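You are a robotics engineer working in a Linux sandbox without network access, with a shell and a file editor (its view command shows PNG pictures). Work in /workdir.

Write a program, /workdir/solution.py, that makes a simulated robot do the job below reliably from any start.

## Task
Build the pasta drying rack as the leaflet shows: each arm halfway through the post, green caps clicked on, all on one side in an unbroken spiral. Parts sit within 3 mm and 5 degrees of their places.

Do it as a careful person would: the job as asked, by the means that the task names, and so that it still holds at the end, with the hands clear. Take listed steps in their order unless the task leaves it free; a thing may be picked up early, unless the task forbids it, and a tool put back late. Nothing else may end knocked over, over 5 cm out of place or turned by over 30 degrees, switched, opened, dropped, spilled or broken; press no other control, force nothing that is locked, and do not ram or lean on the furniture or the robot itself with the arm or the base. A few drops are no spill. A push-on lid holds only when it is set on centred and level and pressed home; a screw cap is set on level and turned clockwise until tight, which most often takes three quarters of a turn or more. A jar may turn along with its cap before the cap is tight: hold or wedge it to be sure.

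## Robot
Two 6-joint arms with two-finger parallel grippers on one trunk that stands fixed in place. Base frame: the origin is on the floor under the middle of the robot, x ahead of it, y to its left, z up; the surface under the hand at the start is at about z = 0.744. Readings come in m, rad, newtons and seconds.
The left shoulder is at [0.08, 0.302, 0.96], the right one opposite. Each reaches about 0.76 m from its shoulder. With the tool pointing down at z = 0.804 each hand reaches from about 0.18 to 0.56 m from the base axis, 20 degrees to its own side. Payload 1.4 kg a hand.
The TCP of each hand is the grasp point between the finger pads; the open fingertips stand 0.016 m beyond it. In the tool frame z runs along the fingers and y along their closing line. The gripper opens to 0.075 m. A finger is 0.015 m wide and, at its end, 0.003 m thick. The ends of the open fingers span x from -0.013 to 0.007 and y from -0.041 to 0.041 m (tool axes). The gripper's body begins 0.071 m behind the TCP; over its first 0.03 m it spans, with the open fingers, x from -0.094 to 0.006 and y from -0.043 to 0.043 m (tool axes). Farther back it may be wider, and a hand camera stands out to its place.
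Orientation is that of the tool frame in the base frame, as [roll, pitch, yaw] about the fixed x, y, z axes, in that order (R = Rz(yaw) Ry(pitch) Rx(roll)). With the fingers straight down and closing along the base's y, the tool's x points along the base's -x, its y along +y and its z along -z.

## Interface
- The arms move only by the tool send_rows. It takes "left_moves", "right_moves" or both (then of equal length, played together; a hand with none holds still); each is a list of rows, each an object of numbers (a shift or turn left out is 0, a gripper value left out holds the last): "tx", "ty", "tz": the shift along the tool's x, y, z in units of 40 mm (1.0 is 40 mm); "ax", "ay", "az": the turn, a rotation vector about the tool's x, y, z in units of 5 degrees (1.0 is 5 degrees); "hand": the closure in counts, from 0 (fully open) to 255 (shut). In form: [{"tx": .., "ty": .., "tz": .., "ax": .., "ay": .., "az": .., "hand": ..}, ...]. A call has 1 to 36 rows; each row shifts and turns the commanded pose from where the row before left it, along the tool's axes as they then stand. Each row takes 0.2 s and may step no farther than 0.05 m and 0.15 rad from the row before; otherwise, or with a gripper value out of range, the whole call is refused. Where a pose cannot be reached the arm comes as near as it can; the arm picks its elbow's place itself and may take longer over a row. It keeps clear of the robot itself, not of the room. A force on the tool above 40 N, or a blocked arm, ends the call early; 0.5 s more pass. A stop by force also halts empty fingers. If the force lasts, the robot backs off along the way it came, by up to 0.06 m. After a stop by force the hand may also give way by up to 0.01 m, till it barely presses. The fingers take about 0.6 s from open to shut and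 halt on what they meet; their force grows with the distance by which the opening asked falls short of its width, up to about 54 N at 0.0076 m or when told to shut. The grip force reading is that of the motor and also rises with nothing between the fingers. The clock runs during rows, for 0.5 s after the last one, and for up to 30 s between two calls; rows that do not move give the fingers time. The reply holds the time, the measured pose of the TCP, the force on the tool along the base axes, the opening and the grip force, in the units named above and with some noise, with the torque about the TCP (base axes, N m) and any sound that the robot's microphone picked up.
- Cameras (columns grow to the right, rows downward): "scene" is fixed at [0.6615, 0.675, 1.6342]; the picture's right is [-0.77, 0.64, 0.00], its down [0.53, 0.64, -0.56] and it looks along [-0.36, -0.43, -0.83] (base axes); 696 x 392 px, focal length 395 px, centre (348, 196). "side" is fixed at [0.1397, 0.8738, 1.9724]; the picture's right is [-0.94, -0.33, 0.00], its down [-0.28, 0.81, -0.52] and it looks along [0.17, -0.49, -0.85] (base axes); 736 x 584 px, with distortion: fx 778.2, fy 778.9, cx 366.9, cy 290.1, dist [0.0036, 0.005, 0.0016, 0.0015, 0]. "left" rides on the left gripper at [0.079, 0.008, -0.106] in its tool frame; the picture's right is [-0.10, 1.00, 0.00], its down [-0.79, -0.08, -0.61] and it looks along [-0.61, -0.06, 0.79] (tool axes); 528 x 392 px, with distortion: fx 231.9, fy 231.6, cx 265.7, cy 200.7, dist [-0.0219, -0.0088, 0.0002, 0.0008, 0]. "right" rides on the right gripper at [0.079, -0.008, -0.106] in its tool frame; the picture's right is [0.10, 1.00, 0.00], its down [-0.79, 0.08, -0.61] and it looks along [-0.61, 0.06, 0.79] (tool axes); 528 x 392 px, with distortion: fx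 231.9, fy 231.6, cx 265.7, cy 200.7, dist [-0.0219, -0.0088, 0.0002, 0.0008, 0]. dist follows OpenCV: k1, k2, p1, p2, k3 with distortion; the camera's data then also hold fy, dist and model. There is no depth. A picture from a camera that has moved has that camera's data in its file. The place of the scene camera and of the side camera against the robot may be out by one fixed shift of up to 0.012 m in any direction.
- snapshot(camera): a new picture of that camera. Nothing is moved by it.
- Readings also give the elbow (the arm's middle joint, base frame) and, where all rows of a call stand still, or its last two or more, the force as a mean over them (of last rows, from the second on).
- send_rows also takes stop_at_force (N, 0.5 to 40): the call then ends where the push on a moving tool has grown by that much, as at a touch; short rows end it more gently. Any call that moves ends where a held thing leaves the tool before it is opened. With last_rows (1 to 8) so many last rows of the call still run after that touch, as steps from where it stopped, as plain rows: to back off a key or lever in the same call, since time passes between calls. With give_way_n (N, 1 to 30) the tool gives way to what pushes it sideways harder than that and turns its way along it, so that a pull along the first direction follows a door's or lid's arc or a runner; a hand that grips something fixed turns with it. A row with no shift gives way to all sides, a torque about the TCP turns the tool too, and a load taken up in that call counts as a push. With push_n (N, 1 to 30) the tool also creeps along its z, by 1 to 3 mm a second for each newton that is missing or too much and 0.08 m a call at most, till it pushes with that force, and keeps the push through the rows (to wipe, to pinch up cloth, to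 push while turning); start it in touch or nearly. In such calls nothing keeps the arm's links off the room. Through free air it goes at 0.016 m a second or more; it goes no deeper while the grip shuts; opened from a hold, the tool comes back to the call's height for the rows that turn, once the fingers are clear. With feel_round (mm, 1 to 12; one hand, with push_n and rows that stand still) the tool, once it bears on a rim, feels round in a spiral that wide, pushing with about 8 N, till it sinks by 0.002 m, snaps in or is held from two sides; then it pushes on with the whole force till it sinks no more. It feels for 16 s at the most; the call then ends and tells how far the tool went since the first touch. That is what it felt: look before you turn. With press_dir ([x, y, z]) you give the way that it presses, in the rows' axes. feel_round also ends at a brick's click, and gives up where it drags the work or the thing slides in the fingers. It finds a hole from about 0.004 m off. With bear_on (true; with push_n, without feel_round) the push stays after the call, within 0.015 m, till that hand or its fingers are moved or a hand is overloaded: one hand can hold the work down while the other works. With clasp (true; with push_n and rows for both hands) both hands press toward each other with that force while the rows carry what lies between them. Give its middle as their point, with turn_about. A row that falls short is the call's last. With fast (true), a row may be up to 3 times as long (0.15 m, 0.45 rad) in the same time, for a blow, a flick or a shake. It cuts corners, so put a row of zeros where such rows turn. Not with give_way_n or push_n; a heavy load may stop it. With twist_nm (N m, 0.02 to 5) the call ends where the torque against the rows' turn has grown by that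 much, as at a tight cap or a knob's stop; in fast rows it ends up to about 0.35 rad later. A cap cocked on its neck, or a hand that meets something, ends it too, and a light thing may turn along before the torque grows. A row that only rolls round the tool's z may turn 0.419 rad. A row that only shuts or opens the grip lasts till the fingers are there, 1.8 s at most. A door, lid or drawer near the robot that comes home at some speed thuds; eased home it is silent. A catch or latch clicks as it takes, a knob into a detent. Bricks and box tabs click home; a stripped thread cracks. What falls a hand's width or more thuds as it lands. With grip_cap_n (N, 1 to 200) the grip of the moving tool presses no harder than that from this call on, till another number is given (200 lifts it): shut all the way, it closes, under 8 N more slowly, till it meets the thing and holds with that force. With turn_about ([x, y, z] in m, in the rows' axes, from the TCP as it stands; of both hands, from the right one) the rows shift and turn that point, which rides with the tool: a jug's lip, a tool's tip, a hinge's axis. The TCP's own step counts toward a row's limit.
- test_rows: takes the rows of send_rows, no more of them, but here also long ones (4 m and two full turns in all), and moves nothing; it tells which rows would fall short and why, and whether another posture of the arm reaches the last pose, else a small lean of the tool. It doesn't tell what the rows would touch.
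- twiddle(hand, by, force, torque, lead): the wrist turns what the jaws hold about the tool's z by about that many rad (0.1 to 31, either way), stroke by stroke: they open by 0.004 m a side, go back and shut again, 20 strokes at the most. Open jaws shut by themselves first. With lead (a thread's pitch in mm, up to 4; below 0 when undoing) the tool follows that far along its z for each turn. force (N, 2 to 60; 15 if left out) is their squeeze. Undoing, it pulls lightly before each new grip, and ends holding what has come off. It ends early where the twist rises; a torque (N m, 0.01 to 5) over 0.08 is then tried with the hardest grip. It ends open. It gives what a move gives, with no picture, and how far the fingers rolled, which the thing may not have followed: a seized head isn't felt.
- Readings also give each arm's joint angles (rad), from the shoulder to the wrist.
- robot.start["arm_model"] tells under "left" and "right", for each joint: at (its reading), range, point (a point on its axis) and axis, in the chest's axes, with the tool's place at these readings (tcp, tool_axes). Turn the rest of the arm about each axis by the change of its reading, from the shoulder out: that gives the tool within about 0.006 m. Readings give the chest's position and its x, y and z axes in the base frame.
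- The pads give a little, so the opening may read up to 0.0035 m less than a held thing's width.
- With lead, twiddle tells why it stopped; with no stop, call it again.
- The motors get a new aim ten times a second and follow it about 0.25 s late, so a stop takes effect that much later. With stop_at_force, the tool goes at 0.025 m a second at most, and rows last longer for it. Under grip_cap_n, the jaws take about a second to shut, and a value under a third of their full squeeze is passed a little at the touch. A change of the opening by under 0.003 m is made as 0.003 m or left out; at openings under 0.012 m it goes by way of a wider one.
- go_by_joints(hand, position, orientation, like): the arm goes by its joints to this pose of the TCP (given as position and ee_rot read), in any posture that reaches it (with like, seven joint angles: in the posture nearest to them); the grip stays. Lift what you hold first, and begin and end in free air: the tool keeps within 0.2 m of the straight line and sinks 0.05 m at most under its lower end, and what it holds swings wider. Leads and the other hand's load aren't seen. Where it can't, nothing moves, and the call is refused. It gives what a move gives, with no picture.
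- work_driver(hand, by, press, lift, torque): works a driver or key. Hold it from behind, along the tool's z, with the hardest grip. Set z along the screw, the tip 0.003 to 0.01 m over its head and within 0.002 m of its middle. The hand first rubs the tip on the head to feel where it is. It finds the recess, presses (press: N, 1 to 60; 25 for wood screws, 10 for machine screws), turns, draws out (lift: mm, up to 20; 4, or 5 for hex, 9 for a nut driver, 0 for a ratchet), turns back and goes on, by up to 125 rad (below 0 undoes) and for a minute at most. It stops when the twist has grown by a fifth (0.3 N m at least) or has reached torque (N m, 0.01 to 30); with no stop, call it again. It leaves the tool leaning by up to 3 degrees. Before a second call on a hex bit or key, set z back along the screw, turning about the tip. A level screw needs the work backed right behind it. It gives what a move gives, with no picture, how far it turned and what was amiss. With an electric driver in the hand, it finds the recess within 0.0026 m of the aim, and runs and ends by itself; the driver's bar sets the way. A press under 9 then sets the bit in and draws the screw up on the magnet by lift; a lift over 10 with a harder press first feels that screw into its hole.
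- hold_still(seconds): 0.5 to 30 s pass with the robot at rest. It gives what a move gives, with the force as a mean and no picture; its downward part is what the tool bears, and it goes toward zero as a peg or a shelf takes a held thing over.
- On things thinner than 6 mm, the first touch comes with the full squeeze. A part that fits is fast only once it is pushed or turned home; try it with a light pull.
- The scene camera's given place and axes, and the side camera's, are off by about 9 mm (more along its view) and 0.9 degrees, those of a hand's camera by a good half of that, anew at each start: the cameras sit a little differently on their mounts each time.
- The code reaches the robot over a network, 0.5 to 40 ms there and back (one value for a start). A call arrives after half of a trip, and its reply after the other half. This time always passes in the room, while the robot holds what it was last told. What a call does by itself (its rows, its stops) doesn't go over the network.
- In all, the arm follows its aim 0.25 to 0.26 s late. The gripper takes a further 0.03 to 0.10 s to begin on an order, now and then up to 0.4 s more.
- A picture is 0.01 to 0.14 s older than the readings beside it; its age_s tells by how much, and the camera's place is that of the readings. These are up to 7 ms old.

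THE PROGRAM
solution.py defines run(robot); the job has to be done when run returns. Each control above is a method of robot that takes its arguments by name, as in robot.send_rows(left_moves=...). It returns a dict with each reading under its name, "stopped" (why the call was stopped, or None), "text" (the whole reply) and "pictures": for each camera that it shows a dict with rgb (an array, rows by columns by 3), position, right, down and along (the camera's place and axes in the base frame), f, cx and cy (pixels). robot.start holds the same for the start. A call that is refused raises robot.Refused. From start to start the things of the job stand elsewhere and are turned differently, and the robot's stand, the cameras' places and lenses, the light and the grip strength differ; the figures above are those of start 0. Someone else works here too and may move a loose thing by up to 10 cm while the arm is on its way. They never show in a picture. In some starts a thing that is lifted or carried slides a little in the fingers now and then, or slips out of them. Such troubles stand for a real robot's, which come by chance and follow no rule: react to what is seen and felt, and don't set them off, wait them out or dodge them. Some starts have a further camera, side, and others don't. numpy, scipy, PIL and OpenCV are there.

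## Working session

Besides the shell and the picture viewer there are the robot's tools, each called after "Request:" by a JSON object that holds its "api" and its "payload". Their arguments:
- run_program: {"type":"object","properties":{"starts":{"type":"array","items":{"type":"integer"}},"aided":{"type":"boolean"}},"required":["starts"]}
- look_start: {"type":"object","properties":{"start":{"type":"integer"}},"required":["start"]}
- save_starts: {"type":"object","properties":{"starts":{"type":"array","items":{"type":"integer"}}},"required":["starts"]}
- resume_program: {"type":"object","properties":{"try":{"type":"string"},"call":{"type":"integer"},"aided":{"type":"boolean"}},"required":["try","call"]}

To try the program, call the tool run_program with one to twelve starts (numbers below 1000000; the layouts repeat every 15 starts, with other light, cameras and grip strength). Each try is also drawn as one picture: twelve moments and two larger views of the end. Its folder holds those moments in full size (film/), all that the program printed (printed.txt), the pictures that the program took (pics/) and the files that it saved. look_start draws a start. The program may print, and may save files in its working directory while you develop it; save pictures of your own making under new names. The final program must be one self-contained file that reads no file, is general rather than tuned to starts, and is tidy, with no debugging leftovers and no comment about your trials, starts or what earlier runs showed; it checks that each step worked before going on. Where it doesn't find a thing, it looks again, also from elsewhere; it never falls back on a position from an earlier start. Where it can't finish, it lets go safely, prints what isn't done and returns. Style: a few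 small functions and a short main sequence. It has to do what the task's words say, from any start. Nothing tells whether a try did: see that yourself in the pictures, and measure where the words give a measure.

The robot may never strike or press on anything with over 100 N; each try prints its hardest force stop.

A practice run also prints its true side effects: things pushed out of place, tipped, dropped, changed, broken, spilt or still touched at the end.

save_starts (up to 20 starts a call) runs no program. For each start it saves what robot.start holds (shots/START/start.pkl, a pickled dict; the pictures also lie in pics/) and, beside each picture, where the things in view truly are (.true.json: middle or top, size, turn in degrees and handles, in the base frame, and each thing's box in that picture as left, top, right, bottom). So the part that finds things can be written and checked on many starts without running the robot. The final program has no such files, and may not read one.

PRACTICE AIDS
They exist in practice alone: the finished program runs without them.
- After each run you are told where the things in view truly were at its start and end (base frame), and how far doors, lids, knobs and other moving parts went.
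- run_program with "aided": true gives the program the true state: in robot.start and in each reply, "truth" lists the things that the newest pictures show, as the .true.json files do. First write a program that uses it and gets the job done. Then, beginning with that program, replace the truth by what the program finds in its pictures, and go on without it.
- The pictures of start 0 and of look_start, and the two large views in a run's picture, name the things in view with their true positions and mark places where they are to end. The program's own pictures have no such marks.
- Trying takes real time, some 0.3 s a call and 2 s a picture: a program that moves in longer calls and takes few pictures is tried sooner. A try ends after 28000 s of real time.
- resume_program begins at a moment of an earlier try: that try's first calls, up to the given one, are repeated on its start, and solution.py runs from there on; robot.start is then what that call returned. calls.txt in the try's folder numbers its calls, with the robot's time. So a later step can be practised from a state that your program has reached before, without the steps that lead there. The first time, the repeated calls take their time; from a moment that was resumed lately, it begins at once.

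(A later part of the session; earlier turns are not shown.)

Request:
{"api": "run_program", "payload": {"starts": [909,912,914,1217,1338,1459,1580,1701,1822,1943,2068,2186]}}

```text
start 909: the program ran to its end; ended at 1156 s after 840 calls; force stops 0; side effects: none; picture: runs/033_start909/film.png
truly, at the start (base frame, m): drying rack base middle [0.577, -0.007, 0.75], turned 99.0 degrees; drying rack post middle [0.448, 0.198, 0.765], turned -83.0 degrees; drying rack arm middle [0.572, -0.227, 0.752], turned -94.0 degrees; drying rack arm middle [0.569, -0.272, 0.752], turned -94.0 degrees; drying rack arm middle [0.565, -0.316, 0.752], turned -94.0 degrees; drying rack arm middle [0.562, -0.361, 0.752], turned -94.0 degrees; drying rack arm middle [0.558, -0.405, 0.752], turned -94.0 degrees; drying rack arm middle [0.555, -0.45, 0.752], turned -94.0 degrees; arm end cap middle [0.443, 0.303, 0.743], turned 27.0 degrees; arm end cap middle [0.477, 0.12, 0.743], turned -157.0 degrees; arm end cap middle [0.509, 0.327, 0.743], turned -165.0 degrees; arm end cap middle [0.409, 0.122, 0.743], turned 173.0 degrees; arm end cap middle [0.526, 0.123, 0.743], turned 166.0 degrees; arm end cap middle [0.438, 0.393, 0.743], turned 170.0 degrees; post rest middle [0.458, 0.198, 0.748], turned -83.0 degrees; white burr ring middle [0.477, -0.686, 0.741], turned -84.0 degrees
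truly, at the end (base frame, m): drying rack base middle [0.53, 0.011, 0.75], turned -22.0 degrees; drying rack post middle [0.53, 0.011, 0.888], turned 159.0 degrees; drying rack arm middle [0.525, 0.011, 0.889], turned -94.0 degrees; drying rack arm middle [0.527, 0.01, 0.913], turned -67.0 degrees; drying rack arm middle [0.527, 0.008, 0.937], turned -37.0 degrees; drying rack arm middle [0.529, 0.008, 0.961], turned -7.0 degrees; drying rack arm middle [0.532, 0.006, 0.985], turned 26.0 degrees; drying rack arm middle [0.533, 0.008, 1.009], turned 55.0 degrees; arm end cap middle [0.424, 0.083, 1.009], turned 55.0 degrees; arm end cap middle [0.473, 0.126, 0.985], turned -154.0 degrees; arm end cap middle [0.608, 0.114, 0.937], turned 143.0 degrees; arm end cap middle [0.65, 0.062, 0.913], turned 113.0 degrees; arm end cap middle [0.545, 0.14, 0.961], turned 173.0 degrees; arm end cap middle [0.658, 0.001, 0.889], turned 86.0 degrees; post rest middle [0.458, 0.199, 0.748], turned -83.0 degrees; dowel rest middle [0.568, -0.339, 0.742], turned -94.0 degrees
The rack is built.

start 912: the program ran to its end; ended at 1219 s after 894 calls; force stops 0; side effects: none; picture: runs/033_start912/film.png
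truly, at the start (base frame, m): drying rack base middle [0.622, -0.093, 0.757], turned -112.0 degrees; drying rack post middle [0.567, 0.128, 0.772], turned -108.0 degrees; drying rack arm middle [0.581, -0.279, 0.759], turned -102.0 degrees; drying rack arm middle [0.572, -0.323, 0.759], turned -102.0 degrees; drying rack arm middle [0.563, -0.367, 0.759], turned -102.0 degrees; drying rack arm middle [0.554, -0.411, 0.759], turned -102.0 degrees; drying rack arm middle [0.545, -0.455, 0.759], turned -102.0 degrees; drying rack arm middle [0.535, -0.499, 0.759], turned -102.0 degrees; arm end cap middle [0.49, 0.267, 0.75], turned 59.0 degrees; arm end cap middle [0.715, 0.241, 0.75], turned -74.0 degrees; arm end cap middle [0.547, 0.253, 0.75], turned 156.0 degrees; arm end cap middle [0.411, -0.08, 0.75], turned 95.0 degrees; arm end cap middle [0.407, 0.238, 0.75], turned -174.0 degrees; arm end cap middle [0.446, -0.015, 0.75], turned 31.0 degrees; dowel rest middle [0.562, -0.39, 0.749], turned -102.0 degrees; brass grinder nut middle [0.545, -0.7, 0.748], turned -91.0 degrees
truly, at the end (base frame, m): drying rack base middle [0.488, -0.033, 0.757], turned 158.0 degrees; drying rack post middle [0.488, -0.033, 0.896], turned 160.0 degrees; drying rack arm middle [0.483, -0.033, 0.897], turned -93.0 degrees; drying rack arm middle [0.485, -0.034, 0.921], turned -66.0 degrees; drying rack arm middle [0.485, -0.036, 0.945], turned -36.0 degrees; drying rack arm middle [0.488, -0.037, 0.969], turned -4.0 degrees; drying rack arm middle [0.49, -0.037, 0.993], turned 26.0 degrees; drying rack arm middle [0.492, -0.036, 1.017], turned 53.0 degrees; arm end cap middle [0.498, 0.096, 0.969], turned 176.0 degrees; arm end cap middle [0.564, 0.072, 0.945], turned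 -36.0 degrees; arm end cap middle [0.385, 0.043, 1.017], turned -127.0 degrees; arm end cap middle [0.616, -0.039, 0.897], turned 87.0 degrees; arm end cap middle [0.432, 0.083, 0.993], turned -154.0 degrees; arm end cap middle [0.606, 0.021, 0.921], turned 114.0 degrees; dowel rest middle [0.562, -0.39, 0.749], turned -102.0 degrees
The rack is built.

start 914: the program ran to its end; ended at 1376 s after 1038 calls; force stops 0; side effects: none; picture: runs/033_start914/film.png
truly, at the start (base frame, m): drying rack base middle [0.509, 0.012, 0.761], turned -94.0 degrees; drying rack post middle [0.451, 0.206, 0.776], turned -76.0 degrees; drying rack arm middle [0.49, -0.25, 0.763], turned -113.0 degrees; drying rack arm middle [0.473, -0.291, 0.763], turned -113.0 degrees; drying rack arm middle [0.456, -0.332, 0.763], turned -113.0 degrees; drying rack arm middle [0.438, -0.374, 0.763], turned -113.0 degrees; drying rack arm middle [0.42, -0.415, 0.763], turned -113.0 degrees; drying rack arm middle [0.403, -0.456, 0.763], turned -113.0 degrees; arm end cap middle [0.33, -0.058, 0.754], turned 8.0 degrees; arm end cap middle [0.43, 0.315, 0.754], turned 139.0 degrees; arm end cap middle [0.352, 0.115, 0.754], turned -133.0 degrees; arm end cap middle [0.608, 0.353, 0.754], turned -179.0 degrees; arm end cap middle [0.404, 0.413, 0.754], turned 47.0 degrees; arm end cap middle [0.544, 0.29, 0.754], turned 110.0 degrees; dowel rest middle [0.45, -0.354, 0.753], turned -113.0 degrees; post rest middle [0.461, 0.207, 0.759], turned -76.0 degrees
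truly, at the end (base frame, m): drying rack base middle [0.49, 0.008, 0.761], turned 157.0 degrees; drying rack post middle [0.49, 0.008, 0.899], turned 159.0 degrees; drying rack arm middle [0.485, 0.009, 0.9], turned -94.0 degrees; drying rack arm middle [0.486, 0.007, 0.924], turned -66.0 degrees; drying rack arm middle [0.488, 0.006, 0.948], turned -38.0 degrees; drying rack arm middle [0.489, 0.006, 0.972], turned -7.0 degrees; drying rack arm middle [0.491, 0.004, 0.996], turned 25.0 degrees; drying rack arm middle [0.493, 0.006, 1.02], turned 52.0 degrees; arm end cap middle [0.608, 0.062, 0.924], turned 114.0 degrees; arm end cap middle [0.436, 0.125, 0.996], turned -155.0 degrees; arm end cap middle [0.505, 0.138, 0.972], turned -7.0 degrees; arm end cap middle [0.388, 0.088, 1.02], turned -128.0 degrees; arm end cap middle [0.618, -0.001, 0.9], turned -97.0 degrees; arm end cap middle [0.569, 0.112, 0.948], turned 142.0 degrees; dowel rest middle [0.45, -0.354, 0.753], turned -113.0 degrees; post rest middle [0.461, 0.207, 0.759], turned -76.0 degrees
Setback at mount arm 1: the right arm has no room where it is to go.
Setback at mount arm 1: arm 1 is stuck in the mouth of its hole.
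The rack is built.

start 1217: the program ran to its end; ended at 1625 s after 1103 calls; force stops 0; side effects: none; picture: runs/033_start1217/film.png
truly, at the start (base frame, m): drying rack base middle [0.566, 0.045, 0.763], turned 1.0 degrees; drying rack post middle [0.525, 0.253, 0.778], turned -86.0 degrees; drying rack arm middle [0.602, -0.121, 0.765], turned -81.0 degrees; drying rack arm middle [0.609, -0.166, 0.765], turned -81.0 degrees; drying rack arm middle [0.616, -0.209, 0.765], turned -81.0 degrees; drying rack arm middle [0.624, -0.254, 0.765], turned -81.0 degrees; drying rack arm middle [0.631, -0.298, 0.765], turned -81.0 degrees; drying rack arm middle [0.638, -0.342, 0.765], turned -81.0 degrees; arm end cap middle [0.458, 0.428, 0.756], turned -79.0 degrees; arm end cap middle [0.626, 0.328, 0.756], turned -48.0 degrees; arm end cap middle [0.426, 0.088, 0.756], turned -4.0 degrees; arm end cap middle [0.562, 0.329, 0.756], turned -153.0 degrees; arm end cap middle [0.597, 0.189, 0.756], turned 119.0 degrees; arm end cap middle [0.447, 0.181, 0.756], turned 39.0 degrees; white burr ring middle [0.5, -0.636, 0.754], turned -86.0 degrees; brass grinder nut middle [0.573, -0.536, 0.753], turned -86.0 degrees
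truly, at the end (base frame, m): drying rack base middle [0.514, 0.042, 0.763], turned -167.0 degrees; drying rack post middle [0.514, 0.042, 0.901], turned 105.0 degrees; drying rack arm middle [0.512, 0.04, 0.975], turned 120.0 degrees; drying rack arm middle [0.512, 0.039, 0.999], turned -33.0 degrees; drying rack arm middle [0.464, 0.006, 0.788], turned -145.0 degrees; drying rack arm middle [0.512, 0.044, 0.902], turned -148.0 degrees; drying rack arm middle [0.511, 0.044, 0.926], turned -122.0 degrees; drying rack arm middle [0.511, 0.042, 0.95], turned -92.0 degrees; arm end cap middle [0.644, 0.036, 0.95], turned -92.0 degrees; arm end cap middle [0.623, -0.027, 0.926], turned -122.0 degrees; arm end cap middle [0.517, 0.42, 0.756], turned 41.0 degrees; arm end cap middle [0.582, -0.069, 0.902], turned 32.0 degrees; arm end cap middle [0.477, 0.32, 0.756], turned 131.0 degrees; arm end cap middle [0.515, 0.359, 0.756], turned 70.0 degrees; post rest middle [0.535, 0.253, 0.761], turned -86.0 degrees
Setback at mount first arm: arm 0 slipped out of the right hand.
Setback at mount first arm: arm 2 did not show where expected.
Setback at mount arm 5: arm 2 did not show where expected.
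Setback at mount arm 5: no way to take an arm.
Setback at mount arm 5: no way to take an arm.
Setback at mount arm 5: no way to take an arm.
Setback at mount arm 5: arm 2 did not show where expected.
Setback at mount arm 5: no way to take an arm.
Gave up: no way to take an arm.
Not done: mount arm 5, mount cap 5, mount cap 4, mount cap 3, true up

start 1338: the program ran to its end; ended at 1313 s after 943 calls; force stops 0; side effects: none; picture: runs/033_start1338/film.png
truly, at the start (base frame, m): drying rack base middle [0.588, 0.039, 0.765], turned -67.0 degrees; drying rack post middle [0.503, 0.268, 0.78], turned -104.0 degrees; drying rack arm middle [0.515, -0.176, 0.767], turned -94.0 degrees; drying rack arm middle [0.512, -0.221, 0.767], turned -94.0 degrees; drying rack arm middle [0.509, -0.265, 0.767], turned -94.0 degrees; drying rack arm middle [0.505, -0.31, 0.767], turned -94.0 degrees; drying rack arm middle [0.502, -0.354, 0.767], turned -94.0 degrees; drying rack arm middle [0.499, -0.399, 0.767], turned -94.0 degrees; arm end cap middle [0.601, 0.35, 0.758], turned -89.0 degrees; arm end cap middle [0.661, 0.364, 0.758], turned 138.0 degrees; arm end cap middle [0.409, 0.204, 0.758], turned 86.0 degrees; arm end cap middle [0.477, 0.447, 0.758], turned 28.0 degrees; arm end cap middle [0.547, 0.402, 0.758], turned -179.0 degrees; arm end cap middle [0.816, 0.336, 0.758], turned 152.0 degrees; white burr ring middle [0.39, -0.634, 0.756], turned -96.0 degrees; brass grinder nut middle [0.479, -0.548, 0.756], turned -96.0 degrees
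truly, at the end (base frame, m): drying rack base middle [0.519, 0.021, 0.765], turned -112.0 degrees; drying rack post middle [0.519, 0.021, 0.904], turned 158.0 degrees; drying rack arm middle [0.515, 0.022, 0.905], turned -98.0 degrees; drying rack arm middle [0.516, 0.02, 0.929], turned -69.0 degrees; drying rack arm middle [0.517, 0.019, 0.953], turned -38.0 degrees; drying rack arm middle [0.518, 0.018, 0.977], turned -8.0 degrees; drying rack arm middle [0.521, 0.017, 1.001], turned 24.0 degrees; drying rack arm middle [0.522, 0.019, 1.025], turned 54.0 degrees; arm end cap middle [0.599, 0.124, 0.953], turned -38.0 degrees; arm end cap middle [0.64, 0.068, 0.929], turned 111.0 degrees; arm end cap middle [0.536, 0.15, 0.977], turned 172.0 degrees; arm end cap middle [0.466, 0.139, 1.001], turned 24.0 degrees; arm end cap middle [0.415, 0.098, 1.025], turned -126.0 degrees; arm end cap middle [0.647, 0.003, 0.905], turned 82.0 degrees; dowel rest middle [0.511, -0.289, 0.757], turned -94.0 degrees; brass grinder nut middle [0.479, -0.548, 0.756], turned -96.0 degrees
Setback at gather caps: cap 1 has moved.
The rack is built.

start 1459: the program ran to its end; ended at 1204 s after 839 calls; force stops 0; side effects: none; picture: runs/033_start1459/film.png
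truly, at the start (base frame, m): drying rack base middle [0.505, 0.083, 0.753], turned 93.0 degrees; drying rack post middle [0.451, 0.247, 0.768], turned -89.0 degrees; drying rack arm middle [0.431, -0.081, 0.755], turned -86.0 degrees; drying rack arm middle [0.434, -0.126, 0.755], turned -86.0 degrees; drying rack arm middle [0.438, -0.17, 0.755], turned -86.0 degrees; drying rack arm middle [0.441, -0.216, 0.755], turned -86.0 degrees; drying rack arm middle [0.444, -0.26, 0.755], turned -86.0 degrees; drying rack arm middle [0.448, -0.305, 0.755], turned -86.0 degrees; arm end cap middle [0.656, 0.317, 0.746], turned -142.0 degrees; arm end cap middle [0.717, 0.362, 0.746], turned -159.0 degrees; arm end cap middle [0.339, 0.102, 0.746], turned -164.0 degrees; arm end cap middle [0.291, 0.071, 0.746], turned -68.0 degrees; arm end cap middle [0.509, 0.365, 0.746], turned -96.0 degrees; arm end cap middle [0.337, 0.382, 0.746], turned 2.0 degrees; brass grinder nut middle [0.41, -0.535, 0.743], turned -92.0 degrees; post rest middle [0.461, 0.247, 0.751], turned -89.0 degrees
truly, at the end (base frame, m): drying rack base middle [0.435, 0.08, 0.753], turned -21.0 degrees; drying rack post middle [0.435, 0.08, 0.891], turned 161.0 degrees; drying rack arm middle [0.43, 0.081, 0.892], turned -96.0 degrees; drying rack arm middle [0.43, 0.078, 0.916], turned -64.0 degrees; drying rack arm middle [0.432, 0.076, 0.94], turned -35.0 degrees; drying rack arm middle [0.435, 0.076, 0.964], turned -4.0 degrees; drying rack arm middle [0.437, 0.076, 0.988], turned 27.0 degrees; drying rack arm middle [0.438, 0.078, 1.012], turned 56.0 degrees; arm end cap middle [0.55, 0.137, 0.916], turned 116.0 degrees; arm end cap middle [0.328, 0.153, 1.012], turned 56.0 degrees;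 arm end cap middle [0.562, 0.067, 0.892], turned 84.0 degrees; arm end cap middle [0.508, 0.185, 0.94], turned -35.0 degrees; arm end cap middle [0.377, 0.195, 0.988], turned 27.0 degrees; arm end cap middle [0.444, 0.209, 0.964], turned -4.0 degrees; brass grinder nut middle [0.41, -0.535, 0.743], turned -92.0 degrees; post rest middle [0.461, 0.248, 0.751], turned -90.0 degrees
The rack is built.

start 1580: the program ran to its end; ended at 1352 s after 978 calls; force stops 0; side effects: none; picture: runs/033_start1580/film.png
truly, at the start (base frame, m): drying rack base middle [0.565, 0.002, 0.759], turned 15.0 degrees; drying rack post middle [0.45, 0.227, 0.774], turned -93.0 degrees; drying rack arm middle [0.553, -0.238, 0.761], turned -96.0 degrees; drying rack arm middle [0.548, -0.283, 0.761], turned -96.0 degrees; drying rack arm middle [0.544, -0.327, 0.761], turned -96.0 degrees; drying rack arm middle [0.539, -0.373, 0.761], turned -96.0 degrees; drying rack arm middle [0.535, -0.417, 0.761], turned -96.0 degrees; drying rack arm middle [0.531, -0.462, 0.761], turned -96.0 degrees; arm end cap middle [0.582, 0.349, 0.752], turned 80.0 degrees; arm end cap middle [0.727, 0.285, 0.752], turned -147.0 degrees; arm end cap middle [0.687, 0.384, 0.752], turned -166.0 degrees; arm end cap middle [0.768, 0.21, 0.752], turned 112.0 degrees; arm end cap middle [0.516, 0.432, 0.752], turned -112.0 degrees; arm end cap middle [0.455, 0.343, 0.752], turned 169.0 degrees; brass grinder nut middle [0.505, -0.591, 0.75], turned -90.0 degrees; white burr ring middle [0.426, -0.686, 0.75], turned -90.0 degrees
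truly, at the end (base frame, m): drying rack base middle [0.521, 0.011, 0.759], turned -113.0 degrees; drying rack post middle [0.521, 0.011, 0.898], turned 158.0 degrees; drying rack arm middle [0.516, 0.012, 0.899], turned -98.0 degrees; drying rack arm middle [0.518, 0.009, 0.923], turned -68.0 degrees; drying rack arm middle [0.518, 0.007, 0.947], turned -39.0 degrees; drying rack arm middle [0.521, 0.007, 0.971], turned -8.0 degrees; drying rack arm middle [0.523, 0.007, 0.995], turned 25.0 degrees; drying rack arm middle [0.525, 0.008, 1.019], turned 54.0 degrees; arm end cap middle [0.642, 0.058, 0.923], turned 112.0 degrees; arm end cap middle [0.648, -0.007, 0.899], turned 82.0 degrees; arm end cap middle [0.417, 0.085, 1.019], turned -126.0 degrees; arm end cap middle [0.467, 0.128, 0.995], turned -155.0 degrees; arm end cap middle [0.601, 0.111, 0.947], turned 141.0 degrees; arm end cap middle [0.539, 0.139, 0.971], turned 172.0 degrees; post rest middle [0.46, 0.226, 0.758], turned -93.0 degrees; dowel rest middle [0.546, -0.351, 0.751], turned -95.0 degrees
Setback at mount arm 1: arm 1 slipped out of the right hand.
The rack is built.

start 1701: the program ran to its end; ended at 1272 s after 941 calls; force stops 0; side effects: none; picture: runs/033_start1701/film.png
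truly, at the start (base frame, m): drying rack base middle [0.465, 0.083, 0.755], turned -172.0 degrees; drying rack post middle [0.424, 0.243, 0.77], turned -84.0 degrees; drying rack arm middle [0.434, -0.168, 0.757], turned -71.0 degrees; drying rack arm middle [0.448, -0.211, 0.757], turned -71.0 degrees; drying rack arm middle [0.463, -0.252, 0.757], turned -71.0 degrees; drying rack arm middle [0.478, -0.296, 0.757], turned -71.0 degrees; drying rack arm middle [0.492, -0.337, 0.757], turned -71.0 degrees; drying rack arm middle [0.507, -0.38, 0.757], turned -71.0 degrees; arm end cap middle [0.599, 0.125, 0.748], turned -176.0 degrees; arm end cap middle [0.298, 0.436, 0.748], turned 150.0 degrees; arm end cap middle [0.599, 0.308, 0.748], turned -11.0 degrees; arm end cap middle [0.456, 0.313, 0.748], turned 57.0 degrees; arm end cap middle [0.308, -0.012, 0.748], turned -134.0 degrees; arm end cap middle [0.395, 0.432, 0.748], turned -15.0 degrees; dowel rest middle [0.474, -0.273, 0.747], turned -71.0 degrees; post rest middle [0.433, 0.244, 0.753], turned -84.0 degrees
truly, at the end (base frame, m): drying rack base middle [0.476, 0.057, 0.755], turned 68.0 degrees; drying rack post middle [0.476, 0.057, 0.893], turned 160.0 degrees; drying rack arm middle [0.472, 0.057, 0.894], turned -93.0 degrees; drying rack arm middle [0.472, 0.056, 0.918], turned -66.0 degrees; drying rack arm middle [0.474, 0.054, 0.942], turned -37.0 degrees; drying rack arm middle [0.475, 0.053, 0.966], turned -5.0 degrees; drying rack arm middle [0.478, 0.053, 0.99], turned 26.0 degrees; drying rack arm middle [0.478, 0.055, 1.014], turned 54.0 degrees; arm end cap middle [0.605, 0.05, 0.894], turned 87.0 degrees; arm end cap middle [0.488, 0.185, 0.966], turned 175.0 degrees;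 arm end cap middle [0.371, 0.134, 1.014], turned 54.0 degrees; arm end cap middle [0.554, 0.16, 0.942], turned -37.0 degrees; arm end cap middle [0.42, 0.173, 0.99], turned 26.0 degrees; arm end cap middle [0.593, 0.111, 0.918], turned -66.0 degrees; post rest middle [0.433, 0.244, 0.753], turned -84.0 degrees; dowel rest middle [0.474, -0.272, 0.747], turned -71.0 degrees
Setback at mount arm 4: arm 4 is stuck in the mouth of its hole.
The rack is built.

start 1822: the program ran to its end; ended at 1360 s after 1022 calls; force stops 0; side effects: none; picture: runs/033_start1822/film.png
truly, at the start (base frame, m): drying rack base middle [0.601, -0.087, 0.752], turned 82.0 degrees; drying rack post middle [0.531, 0.155, 0.767], turned -88.0 degrees; drying rack arm middle [0.532, -0.264, 0.754], turned -88.0 degrees; drying rack arm middle [0.534, -0.309, 0.754], turned -88.0 degrees; drying rack arm middle [0.536, -0.353, 0.754], turned -88.0 degrees; drying rack arm middle [0.537, -0.399, 0.754], turned -88.0 degrees; drying rack arm middle [0.539, -0.443, 0.754], turned -88.0 degrees; drying rack arm middle [0.541, -0.488, 0.754], turned -88.0 degrees; arm end cap middle [0.611, 0.084, 0.745], turned -45.0 degrees; arm end cap middle [0.696, 0.256, 0.745], turned -148.0 degrees; arm end cap middle [0.613, 0.389, 0.745], turned 151.0 degrees; arm end cap middle [0.544, 0.243, 0.745], turned -66.0 degrees; arm end cap middle [0.426, 0.378, 0.745], turned 28.0 degrees; arm end cap middle [0.425, 0.26, 0.745], turned 36.0 degrees; brass grinder nut middle [0.493, -0.631, 0.742], turned -92.0 degrees; white burr ring middle [0.409, -0.722, 0.743], turned -92.0 degrees
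truly, at the end (base frame, m): drying rack base middle [0.505, -0.027, 0.752], turned -22.0 degrees; drying rack post middle [0.505, -0.027, 0.89], turned 158.0 degrees; drying rack arm middle [0.501, -0.026, 0.891], turned -96.0 degrees; drying rack arm middle [0.502, -0.028, 0.915], turned -67.0 degrees; drying rack arm middle [0.502, -0.031, 0.939], turned -37.0 degrees; drying rack arm middle [0.505, -0.031, 0.963], turned -7.0 degrees; drying rack arm middle [0.507, -0.031, 0.987], turned 24.0 degrees; drying rack arm middle [0.508, -0.029, 1.011], turned 51.0 degrees; arm end cap middle [0.454, 0.091, 0.987], turned 24.0 degrees; arm end cap middle [0.634, -0.041, 0.891], turned -96.0 degrees; arm end cap middle [0.404, 0.054, 1.011], turned -129.0 degrees; arm end cap middle [0.625, 0.023, 0.915], turned -67.0 degrees; arm end cap middle [0.521, 0.101, 0.963], turned -7.0 degrees; arm end cap middle [0.583, 0.075, 0.939], turned -37.0 degrees; dowel rest middle [0.541, -0.378, 0.744], turned -87.0 degrees
Setback at mount first arm: arm 0 is stuck in the post.
Setback at mount arm 4: arm 4 is stuck in the mouth of its hole.
The rack is built.

start 1943: the program ran to its end; ended at 1281 s after 915 calls; force stops 0; side effects: none; picture: runs/033_start1943/film.png
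truly, at the start (base frame, m): drying rack base middle [0.569, 0.054, 0.756], turned 99.0 degrees; drying rack post middle [0.404, 0.237, 0.771], turned -96.0 degrees; drying rack arm middle [0.493, -0.169, 0.758], turned -98.0 degrees; drying rack arm middle [0.487, -0.213, 0.758], turned -98.0 degrees; drying rack arm middle [0.481, -0.257, 0.758], turned -98.0 degrees; drying rack arm middle [0.475, -0.303, 0.758], turned -98.0 degrees; drying rack arm middle [0.469, -0.346, 0.758], turned -98.0 degrees; drying rack arm middle [0.463, -0.391, 0.758], turned -98.0 degrees; arm end cap middle [0.351, 0.031, 0.749], turned 152.0 degrees; arm end cap middle [0.675, 0.295, 0.749], turned -127.0 degrees; arm end cap middle [0.386, 0.129, 0.749], turned 108.0 degrees; arm end cap middle [0.527, 0.359, 0.749], turned -62.0 degrees; arm end cap middle [0.643, 0.345, 0.749], turned -11.0 degrees; arm end cap middle [0.449, 0.444, 0.749], turned -38.0 degrees; post rest middle [0.413, 0.236, 0.754], turned -96.0 degrees; dowel rest middle [0.482, -0.281, 0.748], turned -98.0 degrees
truly, at the end (base frame, m): drying rack base middle [0.523, 0.031, 0.756], turned -22.0 degrees; drying rack post middle [0.523, 0.031, 0.894], turned 158.0 degrees; drying rack arm middle [0.519, 0.032, 0.895], turned -98.0 degrees; drying rack arm middle [0.519, 0.029, 0.919], turned -69.0 degrees; drying rack arm middle [0.521, 0.027, 0.943], turned -39.0 degrees; drying rack arm middle [0.522, 0.027, 0.967], turned -7.0 degrees; drying rack arm middle [0.525, 0.027, 0.991], turned 24.0 degrees; drying rack arm middle [0.527, 0.028, 1.015], turned 55.0 degrees; arm end cap middle [0.604, 0.131, 0.943], turned 141.0 degrees; arm end cap middle [0.651, 0.013, 0.895], turned -98.0 degrees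; arm end cap middle [0.539, 0.159, 0.967], turned 173.0 degrees; arm end cap middle [0.643, 0.078, 0.919], turned -69.0 degrees; arm end cap middle [0.471, 0.148, 0.991], turned 24.0 degrees; arm end cap middle [0.418, 0.105, 1.015], turned 55.0 degrees; post rest middle [0.413, 0.236, 0.754], turned -96.0 degrees; dowel rest middle [0.482, -0.28, 0.748], turned -98.0 degrees
The rack is built.

start 2068: the program ran to its end; ended at 1245 s after 838 calls; force stops 0; side effects: none; picture: runs/033_start2068/film.png
truly, at the start (base frame, m): drying rack base middle [0.429, -0.028, 0.757], turned 54.0 degrees; drying rack post middle [0.419, 0.16, 0.772], turned -84.0 degrees; drying rack arm middle [0.447, -0.236, 0.759], turned -74.0 degrees; drying rack arm middle [0.459, -0.279, 0.759], turned -74.0 degrees; drying rack arm middle [0.471, -0.322, 0.759], turned -74.0 degrees; drying rack arm middle [0.484, -0.366, 0.759], turned -74.0 degrees; drying rack arm middle [0.496, -0.408, 0.759], turned -74.0 degrees; drying rack arm middle [0.508, -0.452, 0.759], turned -74.0 degrees; arm end cap middle [0.34, 0.261, 0.75], turned -99.0 degrees; arm end cap middle [0.541, 0.269, 0.75], turned -84.0 degrees; arm end cap middle [0.592, 0.219, 0.75], turned 14.0 degrees; arm end cap middle [0.391, 0.257, 0.75], turned -23.0 degrees; arm end cap middle [0.604, 0.025, 0.75], turned -92.0 degrees; arm end cap middle [0.248, 0.374, 0.75], turned -139.0 degrees; dowel rest middle [0.481, -0.343, 0.749], turned -74.0 degrees; post rest middle [0.428, 0.161, 0.756], turned -84.0 degrees
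truly, at the end (base frame, m): drying rack base middle [0.451, -0.027, 0.757], turned -19.0 degrees; drying rack post middle [0.451, -0.027, 0.896], turned 162.0 degrees; drying rack arm middle [0.447, -0.027, 0.897], turned -91.0 degrees; drying rack arm middle [0.447, -0.028, 0.921], turned -63.0 degrees; drying rack arm middle [0.448, -0.03, 0.945], turned -35.0 degrees; drying rack arm middle [0.45, -0.03, 0.969], turned -3.0 degrees; drying rack arm middle [0.452, -0.031, 0.993], turned 27.0 degrees; drying rack arm middle [0.454, -0.029, 1.017], turned 55.0 degrees; arm end cap middle [0.392, 0.088, 0.993], turned 27.0 degrees; arm end cap middle [0.566, 0.032, 0.921], turned -63.0 degrees; arm end cap middle [0.58, -0.029, 0.897], turned 89.0 degrees; arm end cap middle [0.525, 0.079, 0.945], turned -35.0 degrees; arm end cap middle [0.345, 0.047, 1.017], turned 55.0 degrees; arm end cap middle [0.457, 0.103, 0.969], turned 177.0 degrees; dowel rest middle [0.481, -0.342, 0.749], turned -74.0 degrees; post rest middle [0.428, 0.162, 0.756], turned -84.0 degrees
The rack is built.

start 2186: the program ran to its end; ended at 1616 s after 1135 calls; force stops 0; side effects: none; picture: runs/033_start2186/film.png
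truly, at the start (base frame, m): drying rack base middle [0.552, -0.078, 0.767], turned -95.0 degrees; drying rack post middle [0.451, 0.127, 0.782], turned -104.0 degrees; drying rack arm middle [0.429, -0.296, 0.769], turned -89.0 degrees; drying rack arm middle [0.43, -0.341, 0.769], turned -89.0 degrees; drying rack arm middle [0.43, -0.385, 0.769], turned -89.0 degrees; drying rack arm middle [0.431, -0.431, 0.769], turned -89.0 degrees; drying rack arm middle [0.431, -0.475, 0.769], turned -89.0 degrees; drying rack arm middle [0.432, -0.52, 0.769], turned -89.0 degrees; arm end cap middle [0.359, -0.01, 0.76], turned -82.0 degrees; arm end cap middle [0.398, 0.05, 0.76], turned -100.0 degrees; arm end cap middle [0.512, 0.242, 0.76], turned -162.0 degrees; arm end cap middle [0.464, 0.241, 0.76], turned 61.0 degrees; arm end cap middle [0.712, 0.256, 0.76], turned -57.0 degrees; arm end cap middle [0.672, 0.132, 0.76], turned 11.0 degrees; dowel rest middle [0.434, -0.408, 0.759], turned -89.0 degrees; post rest middle [0.461, 0.125, 0.765], turned -104.0 degrees
truly, at the end (base frame, m): drying rack base middle [0.498, -0.071, 0.767], turned 150.0 degrees; drying rack post middle [0.498, -0.071, 0.905], turned 152.0 degrees; drying rack arm middle [0.493, -0.07, 0.906], turned -101.0 degrees; drying rack arm middle [0.495, -0.072, 0.93], turned -74.0 degrees; drying rack arm middle [0.497, -0.076, 0.978], turned -12.0 degrees; drying rack arm middle [0.499, -0.074, 1.002], turned 16.0 degrees; drying rack arm middle [0.496, -0.073, 0.954], turned -45.0 degrees; drying rack arm middle [0.501, -0.075, 1.026], turned 47.0 degrees; arm end cap middle [0.462, 0.053, 1.002], turned 16.0 degrees; arm end cap middle [0.59, 0.022, 0.954], turned -45.0 degrees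; arm end cap middle [0.623, -0.096, 0.906], turned -101.0 degrees; arm end cap middle [0.525, 0.055, 0.978], turned 168.0 degrees; arm end cap middle [0.623, -0.034, 0.93], turned -74.0 degrees; arm end cap middle [0.405, 0.017, 1.026], turned 47.0 degrees; dowel rest middle [0.434, -0.408, 0.759], turned -90.0 degrees; post rest middle [0.461, 0.126, 0.765], turned -104.0 degrees
Setback at mount arm 5: no way to take an arm.
Setback at mount arm 5: no way to take an arm.
The rack is built.
```

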